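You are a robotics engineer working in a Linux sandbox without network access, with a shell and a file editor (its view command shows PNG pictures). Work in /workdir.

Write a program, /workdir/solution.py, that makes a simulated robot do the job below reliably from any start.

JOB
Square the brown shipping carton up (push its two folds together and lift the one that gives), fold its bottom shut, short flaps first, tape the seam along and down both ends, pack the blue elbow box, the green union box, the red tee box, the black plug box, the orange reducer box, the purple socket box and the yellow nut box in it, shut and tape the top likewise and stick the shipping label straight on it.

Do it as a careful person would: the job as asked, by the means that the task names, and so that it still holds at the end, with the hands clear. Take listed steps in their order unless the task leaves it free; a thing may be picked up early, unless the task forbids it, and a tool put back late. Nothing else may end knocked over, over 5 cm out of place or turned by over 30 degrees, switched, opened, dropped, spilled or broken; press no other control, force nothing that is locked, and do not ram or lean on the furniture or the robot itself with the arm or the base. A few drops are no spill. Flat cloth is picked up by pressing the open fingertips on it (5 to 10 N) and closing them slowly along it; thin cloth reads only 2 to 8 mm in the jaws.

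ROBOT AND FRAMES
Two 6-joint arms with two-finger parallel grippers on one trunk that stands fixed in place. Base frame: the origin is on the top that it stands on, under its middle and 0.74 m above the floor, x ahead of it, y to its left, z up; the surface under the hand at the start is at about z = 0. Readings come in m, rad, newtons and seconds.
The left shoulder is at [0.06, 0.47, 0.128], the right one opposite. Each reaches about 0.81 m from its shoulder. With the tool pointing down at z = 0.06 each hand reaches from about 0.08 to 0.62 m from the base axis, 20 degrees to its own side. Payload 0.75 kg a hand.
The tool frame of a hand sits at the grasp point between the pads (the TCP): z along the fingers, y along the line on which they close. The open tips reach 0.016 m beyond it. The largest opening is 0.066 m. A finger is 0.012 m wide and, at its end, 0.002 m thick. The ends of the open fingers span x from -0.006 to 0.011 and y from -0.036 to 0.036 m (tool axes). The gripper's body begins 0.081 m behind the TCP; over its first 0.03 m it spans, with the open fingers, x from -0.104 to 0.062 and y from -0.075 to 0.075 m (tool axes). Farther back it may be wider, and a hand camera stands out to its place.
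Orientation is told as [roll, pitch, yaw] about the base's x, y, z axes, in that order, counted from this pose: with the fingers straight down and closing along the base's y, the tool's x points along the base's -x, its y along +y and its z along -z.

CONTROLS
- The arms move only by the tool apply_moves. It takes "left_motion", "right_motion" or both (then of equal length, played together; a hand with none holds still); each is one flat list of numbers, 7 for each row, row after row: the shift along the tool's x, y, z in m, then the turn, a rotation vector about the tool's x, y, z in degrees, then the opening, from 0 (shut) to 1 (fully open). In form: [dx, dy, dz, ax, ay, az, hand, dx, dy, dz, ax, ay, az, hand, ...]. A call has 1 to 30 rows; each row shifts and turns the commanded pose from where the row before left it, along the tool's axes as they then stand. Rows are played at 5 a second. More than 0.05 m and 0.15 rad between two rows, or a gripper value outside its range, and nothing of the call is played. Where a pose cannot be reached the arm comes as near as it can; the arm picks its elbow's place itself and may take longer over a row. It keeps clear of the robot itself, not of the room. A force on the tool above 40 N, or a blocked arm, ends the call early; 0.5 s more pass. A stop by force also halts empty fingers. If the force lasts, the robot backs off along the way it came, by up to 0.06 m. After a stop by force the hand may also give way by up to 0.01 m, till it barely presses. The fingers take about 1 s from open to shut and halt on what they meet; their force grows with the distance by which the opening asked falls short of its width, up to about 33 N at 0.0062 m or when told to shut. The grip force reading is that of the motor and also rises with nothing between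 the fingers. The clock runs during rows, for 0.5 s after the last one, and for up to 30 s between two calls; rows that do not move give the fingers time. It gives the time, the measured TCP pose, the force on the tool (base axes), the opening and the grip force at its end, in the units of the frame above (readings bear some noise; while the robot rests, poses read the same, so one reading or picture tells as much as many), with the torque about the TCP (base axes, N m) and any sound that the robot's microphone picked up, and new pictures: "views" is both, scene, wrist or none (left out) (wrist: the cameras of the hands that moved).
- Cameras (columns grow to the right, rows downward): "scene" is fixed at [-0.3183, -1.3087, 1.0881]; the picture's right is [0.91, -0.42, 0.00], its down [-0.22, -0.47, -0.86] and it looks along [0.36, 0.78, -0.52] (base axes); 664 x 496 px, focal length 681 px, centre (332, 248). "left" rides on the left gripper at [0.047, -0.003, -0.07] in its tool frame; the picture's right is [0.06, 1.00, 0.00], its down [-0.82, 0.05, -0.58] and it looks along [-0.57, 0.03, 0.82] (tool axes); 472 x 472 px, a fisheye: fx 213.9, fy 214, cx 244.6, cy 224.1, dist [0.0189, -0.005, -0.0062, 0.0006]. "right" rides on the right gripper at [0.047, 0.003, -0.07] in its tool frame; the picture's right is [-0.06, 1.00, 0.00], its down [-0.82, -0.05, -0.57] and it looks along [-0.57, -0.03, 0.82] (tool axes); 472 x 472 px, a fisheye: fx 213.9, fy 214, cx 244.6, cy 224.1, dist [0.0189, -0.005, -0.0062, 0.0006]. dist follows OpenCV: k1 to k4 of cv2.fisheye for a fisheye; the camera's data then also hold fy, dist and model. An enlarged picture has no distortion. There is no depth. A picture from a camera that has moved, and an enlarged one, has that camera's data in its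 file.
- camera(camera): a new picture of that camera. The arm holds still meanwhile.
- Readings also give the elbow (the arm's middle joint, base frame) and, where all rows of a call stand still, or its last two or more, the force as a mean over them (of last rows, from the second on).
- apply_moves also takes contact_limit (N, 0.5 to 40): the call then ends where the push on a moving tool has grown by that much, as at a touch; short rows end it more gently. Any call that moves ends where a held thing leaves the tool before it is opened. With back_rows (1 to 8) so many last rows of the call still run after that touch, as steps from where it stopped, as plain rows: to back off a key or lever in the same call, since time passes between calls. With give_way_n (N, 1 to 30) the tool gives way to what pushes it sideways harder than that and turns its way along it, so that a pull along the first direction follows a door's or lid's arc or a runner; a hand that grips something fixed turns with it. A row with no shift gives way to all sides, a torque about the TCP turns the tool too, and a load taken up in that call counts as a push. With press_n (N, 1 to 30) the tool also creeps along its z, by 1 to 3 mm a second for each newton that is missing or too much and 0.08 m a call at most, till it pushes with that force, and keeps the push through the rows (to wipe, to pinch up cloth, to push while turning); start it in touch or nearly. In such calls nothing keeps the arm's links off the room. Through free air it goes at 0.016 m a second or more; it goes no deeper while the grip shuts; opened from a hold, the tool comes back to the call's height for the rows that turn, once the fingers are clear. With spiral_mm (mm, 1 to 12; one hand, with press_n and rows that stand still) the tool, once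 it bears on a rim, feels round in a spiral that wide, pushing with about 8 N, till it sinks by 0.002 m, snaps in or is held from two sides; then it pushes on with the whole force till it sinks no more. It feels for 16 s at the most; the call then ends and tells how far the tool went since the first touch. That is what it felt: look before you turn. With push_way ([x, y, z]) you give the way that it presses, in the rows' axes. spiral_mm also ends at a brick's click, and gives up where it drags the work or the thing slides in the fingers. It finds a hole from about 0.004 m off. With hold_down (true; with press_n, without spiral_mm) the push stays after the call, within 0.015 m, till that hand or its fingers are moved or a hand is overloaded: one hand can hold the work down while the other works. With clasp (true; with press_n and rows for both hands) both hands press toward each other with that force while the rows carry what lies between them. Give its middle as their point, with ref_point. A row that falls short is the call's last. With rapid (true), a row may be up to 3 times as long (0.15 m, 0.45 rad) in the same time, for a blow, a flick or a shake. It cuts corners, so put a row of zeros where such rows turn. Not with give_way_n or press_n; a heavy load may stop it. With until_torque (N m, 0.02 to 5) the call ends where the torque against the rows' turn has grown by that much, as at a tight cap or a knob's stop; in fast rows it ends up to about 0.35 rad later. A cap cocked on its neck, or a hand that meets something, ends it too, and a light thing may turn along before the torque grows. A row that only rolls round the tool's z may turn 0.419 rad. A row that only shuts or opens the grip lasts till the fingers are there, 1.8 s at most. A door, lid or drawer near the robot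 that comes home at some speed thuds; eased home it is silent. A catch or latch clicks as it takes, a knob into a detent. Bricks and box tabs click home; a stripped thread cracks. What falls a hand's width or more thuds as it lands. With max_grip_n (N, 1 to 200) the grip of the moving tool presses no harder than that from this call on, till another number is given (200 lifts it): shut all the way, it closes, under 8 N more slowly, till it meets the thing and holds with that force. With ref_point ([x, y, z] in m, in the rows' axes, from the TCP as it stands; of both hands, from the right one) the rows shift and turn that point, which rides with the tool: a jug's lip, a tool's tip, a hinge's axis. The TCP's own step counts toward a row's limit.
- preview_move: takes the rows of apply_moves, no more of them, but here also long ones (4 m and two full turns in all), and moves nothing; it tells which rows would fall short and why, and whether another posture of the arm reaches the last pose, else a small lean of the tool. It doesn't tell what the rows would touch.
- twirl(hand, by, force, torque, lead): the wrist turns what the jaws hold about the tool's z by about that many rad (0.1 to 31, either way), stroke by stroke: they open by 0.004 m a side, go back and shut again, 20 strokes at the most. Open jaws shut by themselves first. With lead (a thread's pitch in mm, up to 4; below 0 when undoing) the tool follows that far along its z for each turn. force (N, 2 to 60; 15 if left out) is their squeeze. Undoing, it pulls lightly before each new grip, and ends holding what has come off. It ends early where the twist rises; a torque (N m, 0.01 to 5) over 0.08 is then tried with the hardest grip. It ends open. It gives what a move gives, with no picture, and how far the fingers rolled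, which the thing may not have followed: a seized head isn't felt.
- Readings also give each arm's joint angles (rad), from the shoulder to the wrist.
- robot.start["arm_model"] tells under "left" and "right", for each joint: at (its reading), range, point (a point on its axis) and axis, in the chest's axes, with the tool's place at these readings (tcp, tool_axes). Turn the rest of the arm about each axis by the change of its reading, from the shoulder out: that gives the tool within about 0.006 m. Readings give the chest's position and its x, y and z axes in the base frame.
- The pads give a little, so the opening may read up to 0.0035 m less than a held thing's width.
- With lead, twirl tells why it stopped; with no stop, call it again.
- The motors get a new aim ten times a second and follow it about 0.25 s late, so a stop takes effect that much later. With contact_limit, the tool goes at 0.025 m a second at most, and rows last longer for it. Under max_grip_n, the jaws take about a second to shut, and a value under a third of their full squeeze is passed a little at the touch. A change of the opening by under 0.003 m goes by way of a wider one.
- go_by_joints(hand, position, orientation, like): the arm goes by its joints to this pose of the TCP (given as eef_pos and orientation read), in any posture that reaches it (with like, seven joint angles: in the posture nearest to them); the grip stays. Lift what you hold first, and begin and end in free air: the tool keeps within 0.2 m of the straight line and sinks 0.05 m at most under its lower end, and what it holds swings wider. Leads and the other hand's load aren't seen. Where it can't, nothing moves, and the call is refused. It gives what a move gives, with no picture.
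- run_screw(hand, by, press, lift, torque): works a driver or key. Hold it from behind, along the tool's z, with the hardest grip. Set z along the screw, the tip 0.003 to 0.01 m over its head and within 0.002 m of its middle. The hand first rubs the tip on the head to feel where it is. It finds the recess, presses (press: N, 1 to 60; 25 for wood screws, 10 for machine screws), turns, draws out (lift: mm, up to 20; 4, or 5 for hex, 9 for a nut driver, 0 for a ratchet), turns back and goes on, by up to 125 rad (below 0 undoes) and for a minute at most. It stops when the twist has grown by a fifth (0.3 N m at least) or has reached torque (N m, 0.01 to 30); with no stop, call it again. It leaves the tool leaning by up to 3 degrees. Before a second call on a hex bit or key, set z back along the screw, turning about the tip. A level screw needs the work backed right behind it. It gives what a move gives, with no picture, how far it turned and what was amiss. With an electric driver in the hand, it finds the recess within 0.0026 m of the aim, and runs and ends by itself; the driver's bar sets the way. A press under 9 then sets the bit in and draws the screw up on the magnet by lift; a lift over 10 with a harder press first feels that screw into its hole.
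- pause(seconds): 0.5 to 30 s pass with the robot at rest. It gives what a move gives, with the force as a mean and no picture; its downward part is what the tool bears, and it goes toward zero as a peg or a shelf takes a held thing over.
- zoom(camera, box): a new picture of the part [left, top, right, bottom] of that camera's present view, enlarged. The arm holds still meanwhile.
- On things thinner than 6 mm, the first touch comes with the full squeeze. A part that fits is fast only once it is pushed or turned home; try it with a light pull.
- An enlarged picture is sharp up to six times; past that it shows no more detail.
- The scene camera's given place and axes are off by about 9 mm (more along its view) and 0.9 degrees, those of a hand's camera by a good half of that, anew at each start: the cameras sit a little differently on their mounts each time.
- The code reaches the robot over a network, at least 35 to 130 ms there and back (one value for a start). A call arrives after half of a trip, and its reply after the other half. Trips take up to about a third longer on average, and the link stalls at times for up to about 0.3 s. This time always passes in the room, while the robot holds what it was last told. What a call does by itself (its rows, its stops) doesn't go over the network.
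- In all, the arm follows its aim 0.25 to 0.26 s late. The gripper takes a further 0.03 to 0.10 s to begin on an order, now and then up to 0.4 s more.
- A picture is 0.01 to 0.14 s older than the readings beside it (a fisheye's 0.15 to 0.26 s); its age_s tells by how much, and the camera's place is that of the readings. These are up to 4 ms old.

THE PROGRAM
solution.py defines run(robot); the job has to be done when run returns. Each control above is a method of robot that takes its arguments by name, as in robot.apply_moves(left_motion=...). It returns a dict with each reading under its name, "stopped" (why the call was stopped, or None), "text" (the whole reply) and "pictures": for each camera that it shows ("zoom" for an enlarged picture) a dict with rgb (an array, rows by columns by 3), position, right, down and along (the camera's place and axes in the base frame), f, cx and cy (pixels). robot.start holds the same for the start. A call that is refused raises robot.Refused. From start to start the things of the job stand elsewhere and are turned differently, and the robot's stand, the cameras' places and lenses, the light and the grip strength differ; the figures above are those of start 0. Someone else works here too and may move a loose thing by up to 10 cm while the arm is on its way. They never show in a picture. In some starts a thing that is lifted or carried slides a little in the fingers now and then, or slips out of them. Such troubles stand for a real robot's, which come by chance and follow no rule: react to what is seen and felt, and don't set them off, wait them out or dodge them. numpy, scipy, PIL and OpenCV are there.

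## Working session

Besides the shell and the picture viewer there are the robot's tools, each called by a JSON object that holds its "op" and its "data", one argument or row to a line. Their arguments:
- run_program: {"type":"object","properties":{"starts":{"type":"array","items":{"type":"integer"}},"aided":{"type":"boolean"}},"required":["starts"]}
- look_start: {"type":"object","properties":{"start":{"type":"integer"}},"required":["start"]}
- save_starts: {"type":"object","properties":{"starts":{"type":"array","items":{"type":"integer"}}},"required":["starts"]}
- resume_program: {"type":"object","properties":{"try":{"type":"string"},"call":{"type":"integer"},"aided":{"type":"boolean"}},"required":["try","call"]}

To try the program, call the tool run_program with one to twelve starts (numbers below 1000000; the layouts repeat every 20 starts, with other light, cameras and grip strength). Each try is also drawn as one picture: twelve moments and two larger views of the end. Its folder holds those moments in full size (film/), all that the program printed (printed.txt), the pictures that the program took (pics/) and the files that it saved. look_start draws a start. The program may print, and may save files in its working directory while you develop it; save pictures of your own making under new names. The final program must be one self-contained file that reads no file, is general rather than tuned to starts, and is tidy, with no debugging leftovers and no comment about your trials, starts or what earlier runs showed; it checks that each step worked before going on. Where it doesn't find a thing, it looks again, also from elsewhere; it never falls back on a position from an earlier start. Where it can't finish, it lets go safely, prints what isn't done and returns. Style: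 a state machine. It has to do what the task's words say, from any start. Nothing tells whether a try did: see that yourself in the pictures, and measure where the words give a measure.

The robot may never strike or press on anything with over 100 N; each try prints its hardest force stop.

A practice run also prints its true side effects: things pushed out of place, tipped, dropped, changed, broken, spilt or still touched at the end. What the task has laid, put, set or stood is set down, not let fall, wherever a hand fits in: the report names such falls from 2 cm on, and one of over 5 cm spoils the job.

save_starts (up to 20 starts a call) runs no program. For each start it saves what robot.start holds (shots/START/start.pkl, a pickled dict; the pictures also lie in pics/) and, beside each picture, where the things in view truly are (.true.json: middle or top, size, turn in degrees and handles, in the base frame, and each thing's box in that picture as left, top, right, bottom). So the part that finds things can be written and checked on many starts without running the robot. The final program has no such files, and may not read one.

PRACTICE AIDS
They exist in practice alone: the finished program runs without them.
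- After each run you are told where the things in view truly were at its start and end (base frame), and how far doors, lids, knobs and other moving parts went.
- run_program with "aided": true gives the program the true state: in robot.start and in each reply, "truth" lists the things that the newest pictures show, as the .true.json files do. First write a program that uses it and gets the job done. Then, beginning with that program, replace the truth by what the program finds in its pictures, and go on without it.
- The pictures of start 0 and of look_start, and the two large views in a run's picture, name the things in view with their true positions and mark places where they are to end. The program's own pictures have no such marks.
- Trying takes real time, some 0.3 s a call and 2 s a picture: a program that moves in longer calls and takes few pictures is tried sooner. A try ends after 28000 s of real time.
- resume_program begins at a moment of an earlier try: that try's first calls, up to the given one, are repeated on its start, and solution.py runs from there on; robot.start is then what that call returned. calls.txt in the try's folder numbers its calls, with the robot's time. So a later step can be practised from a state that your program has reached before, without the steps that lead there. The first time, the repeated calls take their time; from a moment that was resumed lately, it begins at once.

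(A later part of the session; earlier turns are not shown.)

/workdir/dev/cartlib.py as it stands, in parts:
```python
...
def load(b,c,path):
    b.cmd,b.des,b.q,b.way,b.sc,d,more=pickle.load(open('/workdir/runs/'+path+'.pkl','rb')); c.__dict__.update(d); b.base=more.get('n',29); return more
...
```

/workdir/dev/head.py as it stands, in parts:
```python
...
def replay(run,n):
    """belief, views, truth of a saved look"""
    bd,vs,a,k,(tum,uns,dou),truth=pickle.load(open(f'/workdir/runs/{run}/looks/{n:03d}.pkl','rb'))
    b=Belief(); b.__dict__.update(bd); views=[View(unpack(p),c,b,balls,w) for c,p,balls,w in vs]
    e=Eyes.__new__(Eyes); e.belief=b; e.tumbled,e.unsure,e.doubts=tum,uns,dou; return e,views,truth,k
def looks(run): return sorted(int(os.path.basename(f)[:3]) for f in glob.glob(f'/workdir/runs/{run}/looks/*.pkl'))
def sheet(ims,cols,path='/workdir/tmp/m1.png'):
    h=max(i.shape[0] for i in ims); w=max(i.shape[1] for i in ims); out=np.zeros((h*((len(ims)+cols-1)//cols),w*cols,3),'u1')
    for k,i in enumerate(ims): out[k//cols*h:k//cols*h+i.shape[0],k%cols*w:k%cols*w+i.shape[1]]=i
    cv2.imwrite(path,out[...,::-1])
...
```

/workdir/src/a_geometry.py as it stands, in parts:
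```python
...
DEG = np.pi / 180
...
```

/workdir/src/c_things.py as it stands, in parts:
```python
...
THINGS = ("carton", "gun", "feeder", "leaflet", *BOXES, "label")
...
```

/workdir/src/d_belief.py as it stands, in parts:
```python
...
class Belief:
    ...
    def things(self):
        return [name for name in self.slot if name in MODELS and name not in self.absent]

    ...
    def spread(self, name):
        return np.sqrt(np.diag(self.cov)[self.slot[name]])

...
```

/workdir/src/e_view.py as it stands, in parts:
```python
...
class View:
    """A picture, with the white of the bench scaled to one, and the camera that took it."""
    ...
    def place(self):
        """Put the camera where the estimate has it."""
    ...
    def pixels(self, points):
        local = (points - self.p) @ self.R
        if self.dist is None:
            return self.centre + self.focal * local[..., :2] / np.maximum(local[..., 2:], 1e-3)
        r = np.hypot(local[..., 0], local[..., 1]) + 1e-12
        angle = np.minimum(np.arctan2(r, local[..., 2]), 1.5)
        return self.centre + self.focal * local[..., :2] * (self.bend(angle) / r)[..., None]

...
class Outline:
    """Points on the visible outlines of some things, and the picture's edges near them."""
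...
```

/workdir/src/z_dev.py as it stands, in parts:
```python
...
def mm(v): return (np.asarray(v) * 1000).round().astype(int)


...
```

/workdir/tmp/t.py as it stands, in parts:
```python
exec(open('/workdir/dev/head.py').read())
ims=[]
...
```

```bash
cd /workdir; cat src/g_eyes.py; cat src/d_belief.py
```

```text
# ---------------------------------------------------------------- finding and following the things

UNMOVED = np.array([0.0003, 0.0003, 0, 0.2 * DEG, 0, 0])
JUST_FOUND = np.array([0.007, 0.007, 0.0004, 7 * DEG, 0.002, 0.002])
FOLDED_FLAT, FLAT_LEVEL = 2 * DEG, 0.0066
BOX_STANCES = ((BOX_SIZE[2] / 2, 0, 0), (BOX_SIZE[1] / 2, 90 * DEG, 0), (BOX_SIZE[0] / 2, 0, 89.5 * DEG))


def lying_carton(middle, yaw, skew):
    """The state of the carton on its front wall, with the flaps straight."""
    level = CARD + WIDTH / 2 * np.sin(skew)
    return np.r_[middle[:2], level, yaw, 90 * DEG, 0, skew, np.zeros(8)]


def shows_label(view, state):
    """Whether a box in this state would have a white label on a face that the camera sees."""
    R, steps = attitude(state), np.linspace(-0.7, 0.7, 6)
    eye = (view.p - state[:3]) @ R
    for axis in np.flatnonzero(np.abs(unit(eye)) > 0.3):
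        face = np.insert(list(itertools.product(steps, steps)), axis, np.sign(eye[axis]), axis=1)
        brightness = view.sample(view.pixels(state[:3] + face * BOX_SIZE / 2 @ R.T)[None]).min(axis=2)
        if (brightness > 0.55).mean() > 0.3:
            return True
    return False


class Eyes:
    """Takes pictures and keeps the estimate in step with them."""

    def __init__(self, robot, arms):
        self.robot, self.arms, self.belief = robot, arms, arms.belief
        self.white, self.whole = {}, {}
        self.tumbled, self.unsure, self.doubts = set(), set(), []

    def view(self, camera, picture):
        if camera != "scene" and picture.get("model") == "fisheye":
            self.arms.settle(camera, picture)
        balls = np.vstack([self.arms.balls(h)[:ARM_BALLS - 1 if h == camera else LOAD.start] for h in HANDS])
        view = View(picture, camera, self.belief, balls, self.white.get(camera))
        self.white[camera] = view.white
        self.whole.setdefault(camera, view)
        return view

    def look(self, camera):
        return self.view(camera, self.robot.camera(camera=camera)["pictures"][camera])

    def close_up(self, point, radius, camera="scene"):
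        """An enlarged picture of a ball of space."""
        whole = self.whole[camera]
        whole.place()
        half = np.minimum(whole.focal[0] * radius / norm(point - whole.p), whole.size[1] / 2) * whole.size / whole.size[1]
        centre = np.clip(whole.pixels(np.asarray(point, float)), half, whole.size - half)
        box = np.round(np.r_[centre - half, centre + half]).astype(int).tolist()
        return self.view(camera, self.robot.zoom(camera=camera, box=box)["pictures"]["zoom"])

    def study(self, views, fingers=False, guesses=()):
        """Refine the whole estimate. What is not where it should be is searched for in the same pictures."""
        belief = self.belief
        names = [n for n in belief.things() if n in THINGS or fingers and n.split()[0] in [v.camera for v in views]]
        for name in names:
            if name in THINGS and name != "leaflet":
                belief.loosen(name, UNMOVED)
        before = belief.snapshot()
        match = fit_edges(views, names)
        lost = [n for n in names if match.denies(n) or n in ("carton", "gun") and match.flaws(n) or n == "carton" and guesses]
        if lost:
            belief.restore(before)
            for name in lost:
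                if not (self.seek_carton(views, guesses) if name == "carton" else self.seek(name, views)):
                    names.remove(name)
                    self.unsure.add(name)
            match = fit_edges(views, names) if names else Match()
        self.unsure -= {name for name in names if match.confirms(name)}
        if match.confirms("carton"):
            self.doubts = []
        return match

    def trial(self, name, state, spread, views, tied=False):
        """How well a thing's outline can be fitted from one starting state; the estimate stays as it is."""
        belief = self.belief
        before, absent = belief.snapshot(), set(belief.absent)
        belief.set(name, state, spread)
        if tied:
            belief.tie(name, views[0].p, views[0].twists())
        seen, matched = fit_edges(views, [name], rounds=3).tally(name)
        fitted = belief[name].copy()
        belief.restore(before)
        belief.absent = absent
        for view in views:
            view.place()
        return Trial(matched - 0.8 * (seen - matched), matched >= max(10, 0.6 * seen), fitted)

    def guesses(self, name, colours):
        """States in which a thing would explain a patch of its colour."""
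        if name in BOXES:
            stances = BOX_STANCES if name in self.tumbled else BOX_STANCES[:1]
            return [[(*p[:2], z, yaw, roll, pitch) for z, roll, pitch in stances for yaw in np.arange(4) * np.pi / 4]
                    for p, area in colours.patches(name, 0.022) if 0.0005 < area < 0.007 and p[1] > -0.2]
        if name == "carton":
            return [[lying_carton(p, yaw * DEG, FOLDED_FLAT) for yaw in (-120, -90, -60)]
                    for p, area in colours.patches("card", FLAT_LEVEL) if area > 0.008]
        if name == "feeder":
            return [[(*p[:2], FEEDER_SIZE[2] / 2, yaw * DEG, 0, 0) for yaw in (-130, -90, -50)]
                    for p, area in colours.patches("slate", 0.04) if 0.002 < area < 0.03]
        if name == "gun":
            turns = itertools.product(range(0, 360, 40), (0, 180)) if name in self.tumbled else [(-35, 0), (0, 0), (35, 0)]
            states = [np.array([0, 0, GUN_WIDTH / 2, yaw * DEG, roll * DEG, 0]) for yaw, roll in turns]
            return [[state + np.r_[(p - attitude(state) @ ROLL) * FLAT, 0, 0, 0] for state in states]
                    for p, area in colours.patches("tape", 0.035) if 0.002 < area < 0.016]
        if name == "leaflet":
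            return [[(x, y, 0, 0, 0, 30 * DEG) for x in (0.46, 0.54)] for y in (-0.03, 0.04, 0.11)]
        return []

    def seek(self, name, views):
        """Search each picture for a thing that rests on the bench. Tells whether it was found."""
        belief = self.belief
        if name in belief.holder or name not in THINGS:
            return False
        reach = {"carton": 0.09, "feeder": 0.05, "leaflet": 0.045}.get(name, 0.02)
        swing = (8 if name == "leaflet" else 22) * DEG
        spread = np.r_[JUST_FOUND, 0.002, np.full(8, 0.004)] if name == "carton" else JUST_FOUND
        anywhere = name not in belief or name in self.unsure or name in self.tumbled
        trials = []
        for view in views:
            colours = ColourMap(view, name)
            groups = [group for group in self.guesses(name, colours) if anywhere or norm(group[0][:2] - belief[name][:2]) < 0.18]
            found = [best_by_colour([colours], group, reach, swing) for group in groups[:8]]
            for state, support, _ in sorted(found, key=lambda f: -f[1] * f[2])[:3 if name == "black" else 2]:
                if support > (0.1 if name == "leaflet" else 0.35):
                    for turned in (0, 45, 90, 135) if name in BOXES else (0,):
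                        trial = self.trial(name, state + turned * DEG * np.eye(len(state))[3], spread, [view], tied=True)
                        if trial.good and (name != "black" or shows_label(view, trial.state)):
                            trials.append((trial, view))
        if trials:
            best, view = max(trials, key=lambda pair: pair[0].score)
            belief.set(name, best.state, spread)
            belief.tie(name, view.p, view.twists())
        return bool(trials)

    def seek_carton(self, views, guesses):
        """Search round the carton's expected state and some others, then for the flaps that do not fit."""
        belief = self.belief
        spread = np.maximum(belief.spread("carton"), np.r_[0.008, 0.008, 0, 4 * DEG, np.zeros(11)])
        starts = [belief["carton"].copy(), *guesses, *self.doubts]
        trials = [self.trial("carton", state, spread, views) for state in starts]
        if not max(trials, key=lambda t: t.score).good:
            maps = [ColourMap(view, "carton") for view in views]
            moved = [best_by_colour(maps, [state], 0.09, 25 * DEG)[0] for state in starts]
            trials += [self.trial("carton", state, spread, views) for state in moved]
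        best = max(trials, key=lambda t: t.score)
        before = belief.snapshot()
        belief.set("carton", best.state, spread)
        if belief["carton"][SKEW] > 45 * DEG and abs(belief["carton"][4]) < 20 * DEG:
            for flap in (FRONT, BACK, RIGHT, LEFT):
                self.seek_flap(views, flap)
            best = self.trial("carton", belief["carton"].copy(), belief.spread("carton"), views)
        if not best.good:
            belief.restore(before)
        return best.good

    def seek_flap(self, views, flap):
        """Try an upper flap at every angle, and take the best if it is clearly better than the expected one."""
        state = self.belief["carton"]

        def support(angle):
            state[UPPER + flap], total = angle, 0.0
            for view in views:
                outline = Outline(view, ["carton"], only=4 + flap)
                if len(outline.point):
                    offsets, strength, hidden = outline.search(8)
                    near = np.abs(offsets) < 1 + 0.003 * view.focal[0] / outline.dist[:, None]
                    met = ((strength > 0.15) & near).any(axis=1)
                    total += met.sum() - 0.7 * (~met & ~hidden & ~outline.alike).sum()
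            return total

        expected = state[UPPER + flap]
        angles = np.r_[expected, np.arange(-70, 96, 5) * DEG]
        scores = np.array([support(angle) for angle in angles])
        state[UPPER + flap] = expected
        if scores.max() > max(scores[0], 0) + 8:
            self.belief.set("carton", [angles[scores.argmax()]], [4 * DEG], first=UPPER + flap)


Trial = collections.namedtuple("Trial", "score good state")


# ---------------------------------------------------------------- estimate

OFFSET, FLEX, DRIFT, BASE, MOUNT = (slice(6 * i, 6 * i + 6) for i in range(5))
ARM_SPREAD = np.r_[np.array([1, 1, 1, 2.5, 2, 2]) * DEG, 0, 0.002, 0.003, 0.01, 0.01, 0.01,
                   np.array([0.08, 0.08, 0.1, 0.15, 0.15, 0.15]) * DEG,
                   [0.5 * DEG] * 3, [0.004] * 3, [0.4 * DEG] * 3, [0.0035] * 3]
CAMERA_AT = {h: np.array([0.047, -0.003 * SIDE[h], -0.0695]) for h in HANDS}
CAMERA_AXES = {h: frame([-0.574, 0.0344 * SIDE[h], 0.818], [-0.819, 0.049 * SIDE[h], -0.575]) for h in HANDS}


def twists(axes, points):
    """Columns (spin, shift at the origin) for turning about each axis through its point."""
    return np.vstack([np.transpose(axes), np.cross(points, axes).T])


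def free_twists(R, p):
    """Columns for turning about, and then shifting along, the axes R at the point p."""
    return np.hstack([twists(R.T, np.tile(p, (3, 1))), np.vstack([np.zeros((3, 3)), R])])


class Belief:
    """One Gaussian over the things' states, the arms' reading errors and the cameras' mounts."""

    def __init__(self):
        self.mean, self.cov, self.slot = np.zeros(0), np.zeros((0, 0)), {}
        self.holder = {}
        self.load = {h: 0.0 for h in HANDS}
        self.read = {h: np.zeros(6) for h in HANDS}
        self.absent = set()
        for name in THINGS:
            size = LOWER + 4 if name == "carton" else 6
            self.set(name, np.zeros(size), np.zeros(size))
        self.absent = set(THINGS)
        for h in HANDS:
            self.set(h, np.zeros(len(ARM_SPREAD)), ARM_SPREAD)
            self.set(h + " fingers", [FULL_OPENING], [0.0003])
            self.holder[h + " fingers"] = h
        self.set("scene", np.zeros(6), [0.8 * DEG] * 3 + [0.009] * 3)

    def __getitem__(self, name):
        return self.mean[self.slot[name]]

    def __contains__(self, name):
        return name in self.slot and name not in self.absent

    def things(self):
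        return [name for name in self.slot if name in MODELS and name not in self.absent]

    def set(self, name, values, spread, first=0):
        """Start a state (or its entries from first on) afresh."""
        if name not in self.slot:
            self.slot[name] = slice(len(self.mean), len(self.mean) + len(values))
            self.mean, self.cov = np.pad(self.mean, (0, len(values))), np.pad(self.cov, (0, len(values)))
        self.absent.discard(name)
        i = self.slot[name].start + first + np.arange(len(values))
        self.mean[i] = values
        self.cov[i, :] = self.cov[:, i] = 0
        self.cov[i, i] = np.square(spread)

    def loosen(self, name, spread, first=0):
        i = self.slot[name].start + first + np.arange(len(spread))
        self.cov[i, i] += np.square(spread)

    def stretch(self, name, direction):
        """Allow for one more unknown change, which moves the first entries of a state together."""
        i = self.slot[name].start + np.arange(len(direction))
        self.cov[np.ix_(i, i)] += np.outer(direction, direction)

    def tie(self, name, eye, twists):
        """A thing found on the bench in one picture is off by as much as that picture's camera."""
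        p, i = self[name][:3], self.slot[name].start + np.arange(4)
        shift, sight = np.cross(twists[:3].T, p).T + twists[3:], p - eye
        G = np.vstack([shift - np.outer(sight / min(sight[2], -0.3 * norm(sight)), shift[2]), twists[2]]) * [[1], [1], [0], [1]]
        shared = G @ self.cov
        self.cov[i, :] += shared
        self.cov[:, i] += shared.T
        self.cov[np.ix_(i, i)] += shared @ G.T

    def take_up(self, name, hand, spread):
        """From now on a thing's state is told in a hand's tool frame."""
        (p, R), (tool_p, tool_R) = self.pose(name), self.tool(hand)
        self.set(name, as_state((p - tool_p) @ tool_R, tool_R.T @ R), spread)
        self.holder[name], self.load[hand] = hand, MASS.get(name, 0.0)

    def let_go(self, name, spread):
        self.set(name, as_state(*self.pose(name)), spread)
        self.load[self.holder.pop(name)] = 0.0

    def held_by(self, hand):
        return next((name for name, holder in self.holder.items() if holder == hand and name in THINGS), None)

    def spread(self, name):
        return np.sqrt(np.diag(self.cov)[self.slot[name]])

    def note_posture(self, hand, q):
        """The part of an arm's error that no model explains fades as its joints travel."""
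        keep = np.exp(-np.abs(q - self.read[hand]).sum() / 1.5)
        i = np.arange(len(self.mean))[self.slot[hand]][DRIFT]
        self.mean[i] *= keep
        self.cov[i, :] *= keep
        self.cov[:, i] *= keep
        self.cov[i, i] += (1 - keep ** 2) * ARM_SPREAD[DRIFT] ** 2
        self.read[hand] = q

    def joint_error(self, hand, q):
        """True minus read joint angles."""
        e = self[hand]
        return e[OFFSET] + e[FLEX] * gravity_torques(hand, q, self.load[hand]) + e[DRIFT]

    def base(self, hand):
        """Turn and shift that take the arm's nominal place to its true one."""
        e = self[hand][BASE]
        R = rot(e[:3])
        return R, SHOULDER[hand] + e[3:] - R @ SHOULDER[hand]

    def true_joints(self, hand):
        return self.read[hand] + self.joint_error(hand, self.read[hand])

    def tool(self, hand):
        """The true pose of a TCP."""
        p, R = forward(hand, self.true_joints(hand))
        base_R, base_p = self.base(hand)
        return base_R @ p + base_p, base_R @ R

    def tool_twists(self, hand):
        """How the true tool moves with every entry of the estimate."""
        elbow, wrist, _, frames = links(hand, self.true_joints(hand))
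        joints = twists([F[:, k] for F, k in zip(frames, JOINT_AXES)], [SHOULDER[hand]] * 2 + [elbow] + [wrist] * 3)
        J = np.zeros((6, len(self.mean)))
        own = J[:, self.slot[hand]]
        own[:, OFFSET] = own[:, DRIFT] = joints
        own[:, FLEX] = joints * gravity_torques(hand, self.read[hand], self.load[hand])
        own[:, BASE] = free_twists(np.eye(3), SHOULDER[hand])
        return J

    def parts(self, name, state=None):
        """Axes and centres of a thing's solids in the base frame."""
        axes, centres = MODELS[name].place(self[name] if state is None else state)
        if name in self.holder:
            p, R = self.tool(self.holder[name])
            return R @ axes, p + centres @ R.T
        return axes, centres

    def pose(self, name):
        p, R = self[name][:3].copy(), attitude(self[name])
        if name in self.holder:
            tool_p, tool_R = self.tool(self.holder[name])
            return tool_p + tool_R @ p, tool_R @ R
        return p, R

    def solids(self, names):
        return [part for name in names for part in zip(MODELS[name].solids, *self.parts(name))]

    def snapshot(self):
        return self.mean.copy(), self.cov.copy()

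    def restore(self, snapshot):
        self.mean, self.cov = snapshot[0].copy(), snapshot[1].copy()
```

```bash
cd /workdir; ls runs/061_start1/looks | head -80 | tr '\n' ' '; ls runs/061_start1/pics | head; python3 - <<'EOF'
exec(open('/workdir/dev/head.py').read())
for n in looks('061_start1')[:22]:
    e,views,truth,k=replay('061_start1',n); b=e.belief
    print(n,[v.camera for v in views],(b['scene']*np.r_[[1/DEG]*3,[1000]*3]).round(1),(b.spread('scene')*np.r_[[1/DEG]*3,[1000]*3]).round(1))
e,views,truth,k=replay('061_start1',47); print(views[0].p)
EOF
```

```text
007.pkl 007_l.jpg 010.pkl 010_l.jpg 012.pkl 012_l.jpg 015.pkl 015_l.jpg 017.pkl 017_l.jpg 019.pkl 019_l.jpg 021.pkl 021_l.jpg 023.pkl 023_l.jpg 025.pkl 025_l.jpg 028.pkl 028_r.jpg 031.pkl 031_r.jpg 033.pkl 033_r.jpg 036.pkl 036_r.jpg 038.pkl 038_r.jpg 040.pkl 040_r.jpg 043.pkl 043_r.jpg 045.pkl 045_r.jpg 047.pkl 047_s.jpg 054.pkl 054_l.jpg 057.pkl 057_l.jpg 057_s.jpg 061.pkl 061_l.jpg 063.pkl 063_l.jpg 067.pkl 067_l.jpg 071.pkl 071_l.jpg 071_s.jpg 074.pkl 074_l.jpg 074_s.jpg 080.pkl 080_l.jpg 080_s.jpg 086.pkl 086_l.jpg 086_s.jpg 092.pkl 092_l.jpg 092_s.jpg 000_left.json
000_left.png
000_right.json
000_right.png
000_scene.json
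000_scene.png
006_zoom.json
006_zoom.png
008_left.json
008_left.png
7 ['left'] [0. 0. 0. 0. 0. 0.] [0.8 0.8 0.8 9.  9.  9. ]
10 ['left'] [-0.2 -0.6  1.1 -0.   6.  -0.6] [0.4 0.5 0.4 8.7 8.3 8.7]
12 ['left'] [ 0.  -0.1  0.8  2.3 10.   0.8] [0.3 0.5 0.4 8.6 8.  8.6]
15 ['left'] [ 0.2  0.1  0.6  1.7 10.1  0.5] [0.3 0.5 0.4 8.6 8.  8.6]
17 ['left'] [ 0.2  0.1  0.6  1.8 10.6  0.5] [0.3 0.5 0.4 8.6 8.  8.6]
19 ['left'] [ 0.2  0.1  0.6  1.8 10.9  0.5] [0.3 0.5 0.4 8.6 7.9 8.6]
21 ['left'] [ 0.2  0.1  0.6  2.  11.   0.6] [0.3 0.5 0.4 8.6 7.9 8.6]
23 ['left'] [ 0.1  0.   0.7  2.4 11.1  1. ] [0.3 0.5 0.4 8.6 7.9 8.6]
25 ['left'] [ 0.1 -0.   0.7  2.4 10.9  1. ] [0.3 0.5 0.4 8.6 7.9 8.6]
28 ['right'] [ 0.1 -0.   0.7  2.6 11.   1.2] [0.3 0.5 0.4 8.6 7.9 8.6]
31 ['right'] [ 0.3  0.2  0.6  1.1 11.7  0.2] [0.3 0.4 0.3 8.5 7.9 8.6]
33 ['right'] [ 0.4  0.4  0.4  0.2 12.1 -0.5] [0.3 0.4 0.3 8.5 7.9 8.6]
36 ['right'] [ 0.4  0.5  0.4 -0.  12.7 -0.8] [0.3 0.4 0.3 8.5 7.9 8.6]
38 ['right'] [ 0.4  0.5  0.4  0.1 12.4 -0.7] [0.3 0.4 0.3 8.5 7.9 8.6]
40 ['right'] [ 0.4  0.5  0.4  0.  12.5 -0.8] [0.3 0.4 0.3 8.5 7.9 8.6]
43 ['right'] [ 0.4  0.4  0.4  0.3 12.7 -0.6] [0.3 0.4 0.3 8.5 7.9 8.6]
45 ['right'] [ 0.4  0.4  0.4  0.3 12.7 -0.7] [0.3 0.4 0.3 8.5 7.9 8.6]
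47 ['scene'] [ 0.4  0.4  0.4  0.2 12.6 -0.7] [0.3 0.4 0.3 8.5 7.9 8.6]
54 ['left'] [-0.1 -0.   0.4  2.4 37.9 -8.5] [0.1 0.1 0.2 6.6 5.2 5.1]
57 ['left', 'scene'] [-0.1 -0.   0.3  2.2 38.6 -8.3] [0.1 0.1 0.2 6.6 5.2 5. ]
61 ['left'] [ 0.   0.   0.1 -4.2 40.2 -9.6] [0.1 0.1 0.2 6.3 4.9 4.5]
63 ['left'] [ 0.   0.   0.1 -4.4 40.3 -9.7] [0.1 0.1 0.2 6.3 4.9 4.5]
[-0.764 -1.512  1.209]
```

View /workdir/runs/061_start1/looks/047_s.jpg

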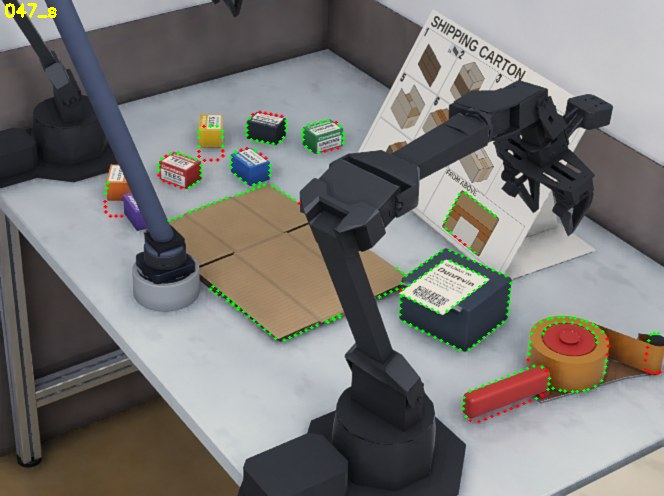

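```bash
cd /workdir; cat runs/061_start1/pics/006_zoom.json; echo; cat runs/061_start1/pics/000_scene.json; echo; sed -n 1,75p src/e_view.py
```

```text
{"position": [-0.7646, -1.5251, 1.2101], "right": [0.8373, -0.5468, 0.0], "down": [-0.2673, -0.4093, -0.8724], "along": [0.477, 0.7304, -0.4889], "f": 1220.1, "cx": 301.6, "cy": 168.3, "age_s": 0.134}
{"position": [-0.7646, -1.5251, 1.2101], "right": [0.8373, -0.5468, 0.0], "down": [-0.2673, -0.4093, -0.8724], "along": [0.477, 0.7304, -0.4889], "f": 681.4, "cx": 332.0, "cy": 248.0, "age_s": 0.124}
# ---------------------------------------------------------------- pictures

# hue and its tolerance (degrees), least and greatest saturation, least and greatest brightness
COLOURS = {"card": (33, 8, 0.24, 0.8, 0.05, 1.3), "tape": (30, 10, 0.5, 1.1, 0.15, 1.6),
           "blue": (218, 16, 0.4, 1.1, 0.25, 1.6), "green": (138, 25, 0.32, 1.1, 0.15, 1.6),
           "red": (0, 9, 0.42, 1.1, 0.2, 1.6), "orange": (19.5, 7, 0.5, 1.1, 0.3, 1.6),
           "purple": (261, 18, 0.32, 1.1, 0.2, 1.6), "yellow": (47, 8, 0.5, 1.1, 0.3, 1.6),
           "black": (0, 999, -1, 0.4, -1, 0.42), "slate": (0, 999, -1, 0.55, -1, 0.5),
           "paper": (0, 999, -1, 0.2, 0.75, 9)}


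def likeness(rgb, colour, rim=False):
    """From 0 to 1: how well white-balanced pixels fit a named colour (paler, on a box's thin rim)."""
    hue, tolerance, dull, vivid, dark, bright = COLOURS[colour]
    if rim and colour in BOXES:
        tolerance, dull, bright = tolerance + 5, dull * 0.45, bright + 0.12
    h, s, v = np.moveaxis(cv2.cvtColor(np.ascontiguousarray(rgb), cv2.COLOR_RGB2HSV), 2, 0)
    fit = ramp(np.abs(wrap(h - hue, 360)), tolerance + 3, tolerance - 3)
    fit *= ramp(s, dull - 0.05, dull + 0.05) * ramp(s, vivid + 0.05, vivid - 0.05)
    return fit * ramp(v, dark - 0.04, dark + 0.04) * ramp(v, bright + 0.06, bright - 0.06)


def robot_likeness(rgb):
    """From 0 to 1: dark and without colour, as the arms and the rim of a fisheye are."""
    top = rgb.max(axis=-1)
    return ramp(top, 0.52, 0.42) * np.maximum(ramp((top - rgb.min(axis=-1)) / (top + 1e-3), 0.3, 0.2), top < 0.06)


class View:
    """A picture, with the white of the bench scaled to one, and the camera that took it."""

    def __init__(self, picture, camera, belief, balls, white=None):
        self.camera, self.belief = camera, belief
        rgb = picture["rgb"].astype(np.float32)
        self.white = self.find_white(rgb) if white is None else white
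        self.rgb = cv2.GaussianBlur(rgb / self.white, (0, 0), 0.6)
        self.size = np.array(rgb.shape[1::-1])
        self.focal = np.array([picture["f"], picture.get("fy", picture["f"])])
        self.centre = np.array([picture["cx"], picture["cy"]]) - 0.5
        self.dist = picture["dist"] if picture.get("model") == "fisheye" else None
        self.told_p = np.array(picture["position"], float)
        self.told_R = frame(picture["along"], np.array(picture["down"], float))
        self.balls = balls
        if camera != "scene":
            self.in_tool = forward(camera, belief.read[camera])[1].T @ self.told_R
        self.place()

    @staticmethod
    def find_white(rgb):
        pixels = rgb[::4, ::4].reshape(-1, 3)
        top = pixels.max(axis=1)
        plain = pixels[(top - pixels.min(axis=1) < 0.24 * top) & (top > 110) & (top < 252)]
        if len(plain) < 50:
            return np.full(3, 200, np.float32)
        level = plain.sum(axis=1)
        return np.median(plain[level >= np.percentile(level, 40)], axis=0)

    def place(self):
        """Put the camera where the estimate has it."""
        if self.camera == "scene":
            e = self.belief["scene"]
            self.p, self.R = self.told_p + e[3:], rot(e[:3]) @ self.told_R
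        else:
            e = self.belief[self.camera][MOUNT]
            p, R = self.belief.tool(self.camera)
            self.p, self.R = p + R @ (CAMERA_AT[self.camera] + e[3:]), R @ rot(e[:3]) @ self.in_tool

    def twists(self):
        """How the camera moves with every entry of the estimate."""
        belief = self.belief
        if self.camera == "scene":
            J = np.zeros((6, len(belief.mean)))
            J[:, belief.slot["scene"]] = free_twists(np.eye(3), self.p)
        else:
            J = belief.tool_twists(self.camera)
```

```bash
cd /workdir; python3 - <<'EOF'
exec(open('/workdir/dev/head.py').read())
T=dict(blue=(.288,.231,93),green=(.455,.255,0),red=(.179,.283,-67),black=(.384,.334,122),orange=(.074,.299,-124),yellow=(.294,.379,58))
e,views,truth,k=replay('061_start1',47); b=e.belief; v=views[0]
ims=[]
def shot(tag):
    v.place(); im=np.clip(v.rgb*205,0,255).astype('u1').copy()
    o=Outline(v,[n for n in b.things() if n in THINGS])
    for u in v.pixels(o.point): cv2.circle(im,tuple((u*16).astype(int)),17,(255,0,255),-1,cv2.LINE_AA,4)
    ims.append(im)
print({n:mm(b[n][:3]) for n in b.things()}); print(v.told_p, v.focal, v.centre)
shot('before'); b['scene'][:]=0
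for n,t in T.items(): b[n][[0,1,3]]=t[0],t[1],t[2]*DEG
shot('zero'); sheet(ims,2)
EOF
```

```text
{'carton': array([189, -12,   6]), 'gun': array([ 349, -469,   29]), 'feeder': array([ 323, -289,   37]), 'leaflet': array([454, -43,   0]), 'blue': array([294, 229,  18]), 'green': array([463, 252,  18]), 'red': array([186, 284,  18]), 'black': array([393, 333,  18]), 'orange': array([ 79, 301,  18]), 'yellow': array([303, 380,  18]), 'left fingers': array([66]), 'right fingers': array([66])}
[-0.765 -1.525  1.21 ] [1371. 1371.] [277.2 152.9]
```

View /workdir/tmp/m1.png

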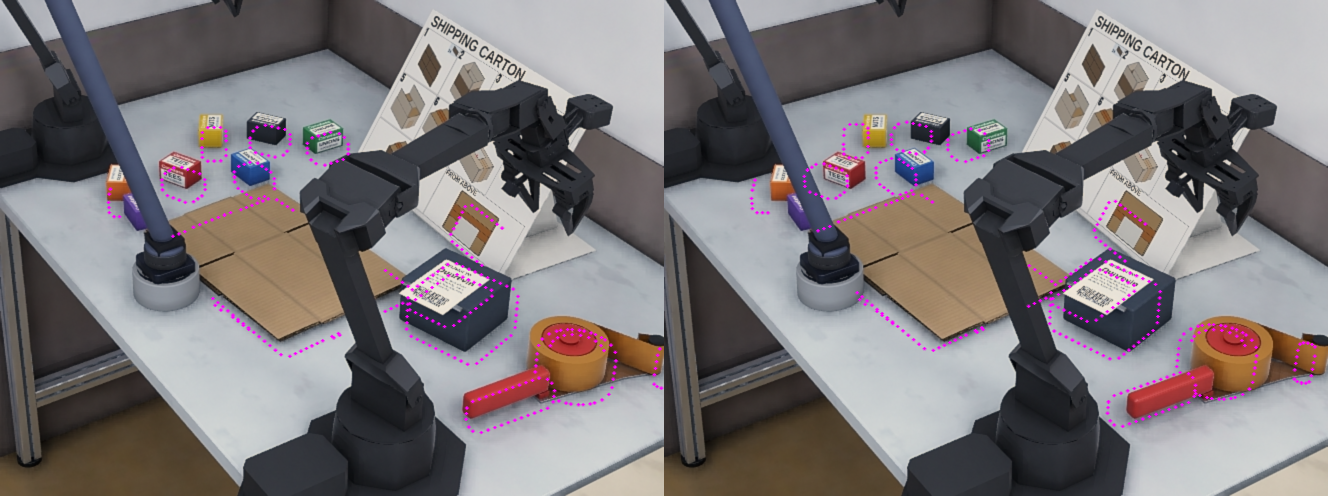

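```bash
cd /workdir; ls runs/061_start1/pics | grep -E "zoom|scene" | tr '\n' ' '; python3 - <<'EOF'
exec(open('/workdir/dev/head.py').read())
T=dict(blue=(.288,.231,93),green=(.455,.255,0),red=(.179,.283,-67),black=(.384,.334,122),orange=(.074,.299,-124),yellow=(.294,.379,58))
e,views,truth,k=replay('061_start1',47); b=e.belief
ims=[]
def shot(f):
    p=json.load(open(f+'.json')); p['rgb']=cv2.imread(f+'.png')[...,::-1]; v=View(p,'scene',b,np.zeros((0,4))); im=np.clip(v.rgb*205,0,255).astype('u1').copy(); print(v.size,v.focal,v.centre)
    o=Outline(v,[n for n in b.things() if n in THINGS])
    for u in v.pixels(o.point): cv2.circle(im,tuple((u*16).astype(int)),17,(255,0,255),-1,cv2.LINE_AA,4)
    ims.append(im)
b['scene'][:]=0
for n,t in T.items(): b[n][[0,1,3]]=t[0],t[1],t[2]*DEG
shot('runs/061_start1/pics/006_zoom'); shot('runs/061_start1/pics/000_scene'); sheet(ims,2)
EOF
```

```text
000_scene.json 000_scene.png 006_zoom.json 006_zoom.png 063_zoom.json 063_zoom.png 064_scene.json 064_scene.png 075_zoom.json 075_zoom.png 091_zoom.json 091_zoom.png 094_zoom.json 094_zoom.png 101_zoom.json 101_zoom.png 108_zoom.json 108_zoom.png 115_zoom.json 115_zoom.png [664 496] [1220.1 1220.1] [301.1 167.8]
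[664 496] [681.4 681.4] [331.5 247.5]
```

View /workdir/tmp/m1.png

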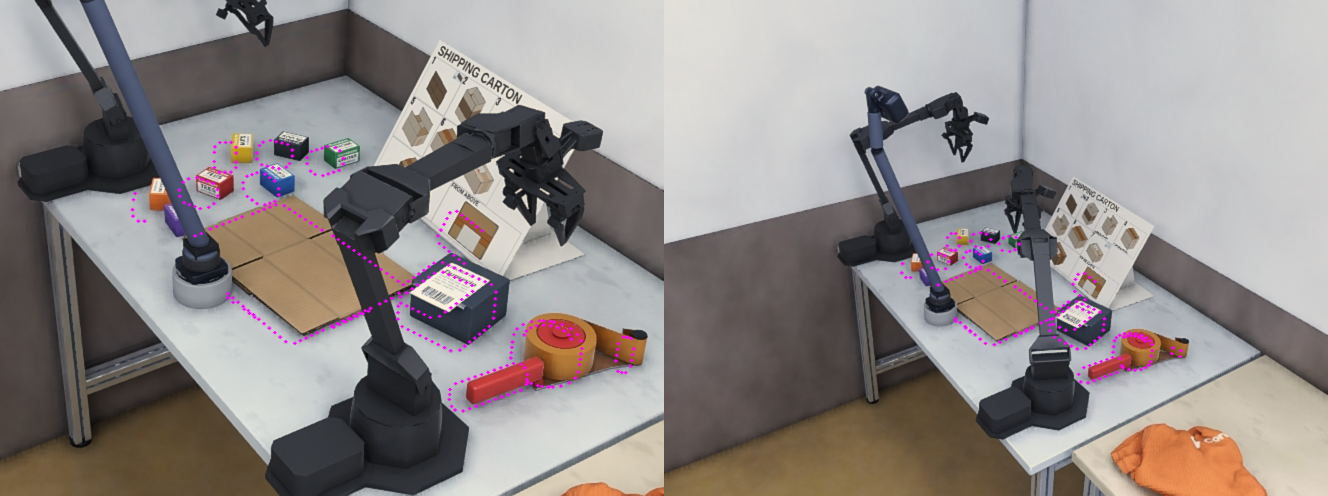

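```bash
cd /workdir; sed -n 75,385p src/e_view.py
```

```text
            J = belief.tool_twists(self.camera)
            J[:, belief.slot[self.camera]][:, MOUNT] = free_twists(belief.tool(self.camera)[1], self.p)
        return J

    def bend(self, angle):
        k, a = self.dist, angle * angle
        return angle * (1 + a * (k[0] + a * (k[1] + a * (k[2] + a * k[3]))))

    def pixels(self, points):
        local = (points - self.p) @ self.R
        if self.dist is None:
            return self.centre + self.focal * local[..., :2] / np.maximum(local[..., 2:], 1e-3)
        r = np.hypot(local[..., 0], local[..., 1]) + 1e-12
        angle = np.minimum(np.arctan2(r, local[..., 2]), 1.5)
        return self.centre + self.focal * local[..., :2] * (self.bend(angle) / r)[..., None]

    def rays(self, pixels):
        xy = (np.asarray(pixels, float) - self.centre) / self.focal
        if self.dist is None:
            return unit(np.concatenate([xy, np.ones(xy.shape[:-1] + (1,))], axis=-1)) @ self.R.T
        r = np.hypot(xy[..., 0], xy[..., 1])[..., None] + 1e-12
        angle = np.minimum(r, 1.4)
        for _ in range(3):
            angle = np.minimum(angle + r - self.bend(angle), 1.5)
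        return np.concatenate([xy / r * np.sin(angle), np.cos(angle)], axis=-1) @ self.R.T

    def shows(self, pixels):
        inside = ((pixels > 2) & (pixels < self.size - 3)).all(axis=-1)
        if self.dist is not None:
            inside &= np.linalg.norm((pixels - self.centre) / self.focal, axis=-1) < 1.07
        return inside

    def sample(self, pixels, image=None):
        """Values of the picture (or of a map made from it) at a two-dimensional array of pixels."""
        return cv2.remap(self.rgb if image is None else image, pixels.astype(np.float32), None,
                         cv2.INTER_LINEAR, borderMode=cv2.BORDER_CONSTANT)


def cast(origin, rays, solids):
    """Distance, index and normal of the first of the placed solids that each ray meets."""
    depth, index, normal = np.full(len(rays), np.inf), np.full(len(rays), -1), np.zeros((len(rays), 3))
    for i, (solid, R, p) in enumerate(solids):
        away = p - origin
        reach, dist = norm(solid.half), norm(away)
        near = np.flatnonzero(rays @ away > (np.sqrt(dist ** 2 - reach ** 2) if dist > reach else -dist))
        if len(near):
            t, face = solid.hit(-away @ R, rays[near] @ R)
            nearer = t < depth[near]
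            k = near[nearer]
            depth[k], index[k], normal[k] = t[nearer], i, solid.normals[face[nearer]] @ R.T
    return depth, index, normal


def behind_balls(origin, points, balls):
    """Which points are hidden from the origin by any of the balls (x, y, z, radius)."""
    if not len(balls):
        return np.zeros(len(points), bool)
    sight, away = points - origin, balls[:, :3] - origin
    dist = np.linalg.norm(sight, axis=1, keepdims=True)
    along = np.clip(sight / dist @ away.T, 0, dist)
    return ((away ** 2).sum(axis=1) - along ** 2 < balls[:, 3] ** 2).any(axis=1)


class Outline:
    """Points on the visible outlines of some things, and the picture's edges near them."""

    PEAKS = 4

    def __init__(self, view, names, only=None):
        belief, self.view = view.belief, view
        self.owners = [(name, i) for name in belief.things() for i in range(len(MODELS[name].solids))]
        solids = belief.solids(belief.things()) + FIXTURES
        found = [self.points_on(k, *solids[k]) for k, (name, i) in enumerate(self.owners)
                 if name in names and only in (None, i)]
        solid, edge, local, point, outward = (np.concatenate(column) for column in zip(*found))
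        sight = point - view.p
        dist = np.linalg.norm(sight, axis=1, keepdims=True)
        nudge = np.minimum(0.0015, 0.008 * dist) * outward
        _, inner, inner_normal = cast(view.p, unit(sight - nudge), solids)
        depth, outer, outer_normal = cast(view.p, unit(sight + 4 * nudge), solids)
        colours = np.array([part[0].colour for part in solids] + [""])
        alike = (colours[outer] == colours[solid]) & (outer >= 0)
        distinct = ((inner_normal * outer_normal).sum(axis=1) < 0.8) | (depth > dist[:, 0] + 0.025)
        keep = ((inner == solid) & (depth > dist[:, 0] - 0.004) & (~alike | distinct)
                & view.shows(view.pixels(point)) & ~behind_balls(view.p, point, view.balls))
        self.solid, self.local, self.point, self.dist = solid[keep], local[keep], point[keep], dist[keep, 0]
        self.colour, self.alike, self.behind = colours[solid[keep]], alike[keep], colours[outer[keep]]
        self.name, self.part = (np.array(column)[self.solid] for column in zip(*self.owners))
        _, group, crowd = np.unique(self.solid * 1000 + edge[keep], return_inverse=True, return_counts=True)
        self.share = np.minimum(1, 4 / crowd[group])
        self.pixel = view.pixels(self.point)
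        stretch = np.stack([view.pixels(self.point + 1e-5 * axis) - self.pixel for axis in (X, Y, Z)], axis=2) / 1e-5
        tangent = unit(np.einsum("nij,nj->ni", stretch, np.cross(sight[keep], outward[keep])))
        self.normal = np.column_stack([tangent[:, 1], -tangent[:, 0]])
        self.gradient = np.einsum("ni,nij->nj", self.normal, stretch)
        sign = np.sign((self.gradient * outward[keep]).sum(axis=1, keepdims=True))
        self.normal, self.gradient = self.normal * sign, self.gradient * sign

    def points_on(self, index, solid, R, p):
        view = self.view
        eye = (view.p - p) @ R
        facing = solid.normals @ eye > solid.offsets
        edges = np.flatnonzero(solid.drawn & (facing[solid.faces[:, 0]] != facing[solid.faces[:, 1]]))
        a, b = solid.starts[edges], solid.ends[edges]
        span = np.linalg.norm(unit(a - eye) - unit(b - eye), axis=1) * view.focal[0]
        counts = np.clip(span / 7 + 0.6, 0, 20).astype(int) * (np.linalg.norm(b - a, axis=1) > 0.005)
        k = np.repeat(np.arange(len(edges)), counts)
        t = (np.arange(len(k)) - np.repeat(np.cumsum(counts) - counts, counts) + 0.8) / (counts[k] + 0.6)
        local = a[k] + (b - a)[k] * t[:, None]
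        outward = unit(np.cross((b - a)[k], local - eye))
        outward *= np.sign((outward * (local - solid.corners.mean(axis=0))).sum(axis=1, keepdims=True))
        return np.full(len(k), index), edges[k], local, p + local @ R.T, outward @ R.T

    def jacobian(self):
        """How far the points move across their edges with every entry of the estimate."""
        belief = self.view.belief
        moved = np.hstack([np.cross(self.point, self.gradient), self.gradient])
        J = -moved @ self.view.twists()
        for name in np.unique(self.name):
            own, state = self.name == name, belief[name]
            for j, step in enumerate(1e-5 * np.eye(len(state)), belief.slot[name].start):
                axes, centres = belief.parts(name, state + step)
                shifted = centres[self.part[own]] + np.einsum("nij,nj->ni", axes[self.part[own]], self.local[own])
                J[own, j] = ((shifted - self.point[own]) * self.gradient[own]).sum(axis=1) / 1e-5
            if name in belief.holder:
                J[own] += moved[own] @ belief.tool_twists(belief.holder[name])
        return J

    def search(self, window):
        """Offsets and strengths of the best few edges across each point, and whether it is hidden."""
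        offsets = np.arange(-window - 4, window + 4.1, 0.5)
        rgb = self.view.sample(self.pixel[:, None] + self.normal[:, None] * offsets[:, None])
        own = np.zeros(rgb.shape[:2])
        for colour in np.unique(self.colour):
            own[self.colour == colour] = likeness(rgb[self.colour == colour], colour, rim=True)
        dark = robot_likeness(rgb)
        dark[np.isin(self.colour, ("black", "slate")) | np.isin(self.behind, ("black", "slate"))] = 0
        step = np.linalg.norm(np.diff(np.log(rgb + 0.15), axis=1), axis=2)
        step = step[:, :-1] + step[:, 1:]
        middle, before, after = step[:, 7:-7], step[:, 6:-8], step[:, 8:-6]
        inside = np.maximum(own[:, 2:-14], own[:, 5:-11])
        outside = np.minimum(own[:, 14:-2], own[:, 16:])
        fitting = np.where(self.alike[:, None], 0.6 * np.maximum(own[:, 14:-2], own[:, 16:]), 1 - outside)
        strength = (ramp(middle, 0.025, 0.16) * inside * fitting * (1 - np.minimum(dark[:, 14:-2], dark[:, 16:]))
                    * (middle > before) * (middle >= after))
        strength *= 0.6 + 0.4 * ramp(middle, 0, 0.6)
        exact = offsets[8:-8] + 0.25 * (after - before) / np.maximum(2 * middle - before - after, 1e-6)
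        best = np.argsort(-strength, axis=1)[:, :self.PEAKS]
        centre = len(offsets) // 2
        hidden = dark[:, centre - 6:centre + 9].mean(axis=1) > 0.35
        return np.take_along_axis(exact, best, 1), np.take_along_axis(strength, best, 1), hidden


class Match:
    """Which outline points of a fit could be seen, and which of them met an edge in the picture."""

    def __init__(self, name=(), part=(), counted=(), matched=()):
        self.name, self.part = np.array(name, str), np.array(part, int)
        self.counted, self.matched = np.array(counted, bool), np.array(matched, bool)

    def tally(self, name, part=None):
        own = (self.name == name) & (self.part == (self.part if part is None else part))
        return int(self.counted[own].sum()), int(self.matched[own].sum())

    def confirms(self, name, part=None, least=10):
        seen, matched = self.tally(name, part)
        return matched >= least and matched >= 0.6 * seen

    def denies(self, name, part=None):
        seen, matched = self.tally(name, part)
        return seen >= 14 and matched < 0.45 * seen

    def flaws(self, name):
        """The parts of a thing that are plainly in view and do not fit."""
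        return [part for part in np.unique(self.part[self.name == name])
                if self.denies(name, part) and self.tally(name, part)[0] >= 16]


def fit_edges(views, names, rounds=4):
    """Refine the estimate with pictures (one per camera at the most) by the outlines of some things."""
    belief = views[0].belief
    start = belief.mean.copy()
    for freedom in np.geomspace(1, 0.05, rounds):
        for view in views:
            view.place()
        outlines = [o for o in (Outline(view, names) for view in views) if len(o.point)]
        if not outlines:
            belief.mean = start
            return Match()
        name, part, share, alike = (np.concatenate([getattr(o, k) for o in outlines])
                                    for k in ("name", "part", "share", "alike"))
        grain = np.concatenate([np.hypot(0.45, 0.0008 * o.view.focal[0] / o.dist) for o in outlines])
        J = np.vstack([o.jacobian() for o in outlines])
        used = np.flatnonzero(J.any(axis=0))
        J, prior = J[:, used], belief.cov[np.ix_(used, used)]
        doubt = np.minimum(freedom * np.sqrt(((J @ prior) * J).sum(axis=1)), 22)
        window = int(np.clip(2.5 * doubt.max(), 6, 50))
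        offsets, strength, hidden = (np.concatenate(column) for column in zip(*(o.search(window) for o in outlines)))
        so_far, shift = J @ (belief.mean - start)[used], np.zeros(len(J))
        for cooling in (1, 1, 0.7, 0.5, 0.35, 0.25):
            width = np.hypot(1.3 * grain, cooling * doubt)[:, None]
            vote = strength * np.exp(-0.5 * ((offsets - shift[:, None]) / width) ** 2)
            total = vote.sum(axis=1) + 1e-9
            target = (vote * offsets).sum(axis=1) / total
            weight = total / (total + 0.12) * share / (grain ** 2 + (0.4 * cooling * doubt) ** 2)
            information = (J.T * weight) @ J
            spread = np.eye(len(used)) + information @ prior
            pull = np.linalg.solve(spread, J.T @ (weight * (target + so_far)))
            shift = J @ (prior @ pull) - so_far
        belief.mean = start + belief.cov[:, used] @ pull
    cov = belief.cov - belief.cov[:, used] @ np.linalg.solve(spread, information) @ belief.cov[used]
    belief.cov = (cov + cov.T) / 2
    for view in views:
        view.place()
    matched = ((strength > 0.15) & (np.abs(offsets - shift[:, None]) < 1 + 1.5 * grain[:, None])).any(axis=1)
    match = Match(name, part, matched | (~hidden & ~alike), matched)
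    match.outlines = outlines
    return match


class ColourMap:
    """Where a picture speaks for (+1) or against (-1) a thing, and where it cannot tell (0)."""

    CELL = 4

    def __init__(self, view, name):
        self.view, self.name, belief = view, name, view.belief
        self.grid = np.stack(np.meshgrid(*(np.arange(1.5, n, self.CELL) for n in view.size)), axis=-1)
        self.rays = view.rays(self.grid.reshape(-1, 2))
        others = belief.solids([n for n in belief.things() if n != name]) + FIXTURES
        self.depth = cast(view.p, self.rays, others)[0]
        self.depth[behind_balls(view.p, view.p + 2 * self.rays, view.balls) | ~view.shows(self.grid).ravel()] = 0
        self.to_bench = np.where(self.rays[:, 2] < -0.02, -view.p[2] / np.minimum(self.rays[:, 2], -0.02), 9)
        self.free = (self.depth > self.to_bench - 0.03).reshape(self.grid.shape[:2])
        self.maps = {}

    def enlarge(self, cells):
        return cv2.resize(cells.astype(np.float32), None, fx=self.CELL, fy=self.CELL)[:self.view.size[1], :self.view.size[0]]

    def __getitem__(self, colour):
        if colour not in self.maps:
            rgb = self.view.rgb
            like = likeness(rgb, colour)
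            if colour in ("black", "slate"):
                like *= self.enlarge(cv2.erode(self.free.astype(np.uint8), np.ones((3, 3), np.uint8)))
            if self.name in BOXES:
                like = self.filled(like)
            known = np.maximum(like, 1 - robot_likeness(rgb)) * self.enlarge(self.depth.reshape(self.free.shape) > 0)
            self.maps[colour] = cv2.GaussianBlur((2 * like - 1) * known, (0, 0), 1.0)
        return self.maps[colour]

    @staticmethod
    def filled(like):
        """A box's colour, spread over the white labels that it surrounds."""
        mask = cv2.morphologyEx((like > 0.4).astype(np.uint8), cv2.MORPH_CLOSE, np.ones((7, 7), np.uint8))
        for contour in cv2.findContours(mask, cv2.RETR_EXTERNAL, cv2.CHAIN_APPROX_SIMPLE)[0]:
            cv2.fillConvexPoly(mask, cv2.convexHull(contour), 1)
        return mask.astype(np.float32)

    def patches(self, colour, height):
        """Place at a height, and area, of the free patches of a colour on the bench."""
        mask = (self.view.sample(self.grid, self[colour]) > 0.2) & self.free
        count, _, stats, centres = cv2.connectedComponentsWithStats(mask.astype(np.uint8))
        rays = self.view.rays(centres[1:] * self.CELL + 1.5)
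        reach = (height - self.view.p[2]) / np.minimum(rays[:, 2], -1e-3)
        areas = stats[1:, cv2.CC_STAT_AREA] * (self.CELL * reach / self.view.focal[0]) ** 2
        return [(p, area) for p, area in zip(self.view.p + reach[:, None] * rays, areas)
                if -0.05 < p[0] < 0.68 and abs(p[1]) < 0.62]

    def scores(self, state, shifts, turns):
        """Mean support for the thing at a state moved by each turn and shift, and the area that this rests on."""
        view = self.view
        solids = list(zip(MODELS[self.name].solids, *view.belief.parts(self.name, state)))
        depth, index, _ = cast(view.p, self.rays, solids)
        colours = np.array([part[0].colour for part in solids] + [""])[index]
        seen = np.flatnonzero((depth < self.depth) & ~np.isin(colours, ("", "paper")))
        total = np.zeros((len(turns), len(shifts)))
        if not len(seen):
            return total, 0.0
        area = ((self.CELL * depth[seen] / view.focal[0]) ** 2).sum()
        seen = seen[np.linspace(0, len(seen) - 1, min(len(seen), 220)).astype(int)]
        local = view.p + depth[seen, None] * self.rays[seen] - state[:3]
        for colour in np.unique(colours[seen]):
            points = (local[colours[seen] == colour] @ turn(2, turns).transpose(0, 2, 1))[:, None] + shifts[:, None]
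            pixels = view.pixels(points.reshape(total.size, -1, 3) + state[:3])
            total += view.sample(pixels, self[colour]).sum(axis=1).reshape(total.shape)
        return total / len(seen), area


def best_by_colour(maps, guesses, reach, swing):
    """The state near any of the guesses that the colours support best, and that support (up to one)."""
    def improve(state, reach, swing, count):
        steps = np.linspace(-reach, reach, count)
        shifts = np.array([(x, y, 0) for x in steps for y in steps])
        turns = np.linspace(-swing, swing, 5 if swing else 1)
        scores, areas = zip(*(m.scores(state, shifts, turns) for m in maps))
        total = sum(score * area for score, area in zip(scores, areas))
        i, j = np.unravel_index(total.argmax(), total.shape)
        state = state.copy()
        state[:3] += shifts[j]
        state[3] += turns[i]
        return total[i, j], sum(areas), state

    tried = [improve(np.array(guess, float), reach, swing, int(np.clip(reach / 0.007, 3, 6)) * 2 + 1) for guess in guesses]
    total, area, state = max(tried, key=lambda result: result[0])
    for _ in range(2):
        reach, swing = reach / 3, swing / 2.5
        total, area, state = improve(state, reach, swing, 7)
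    return state, total / (area + 1e-9), area
```

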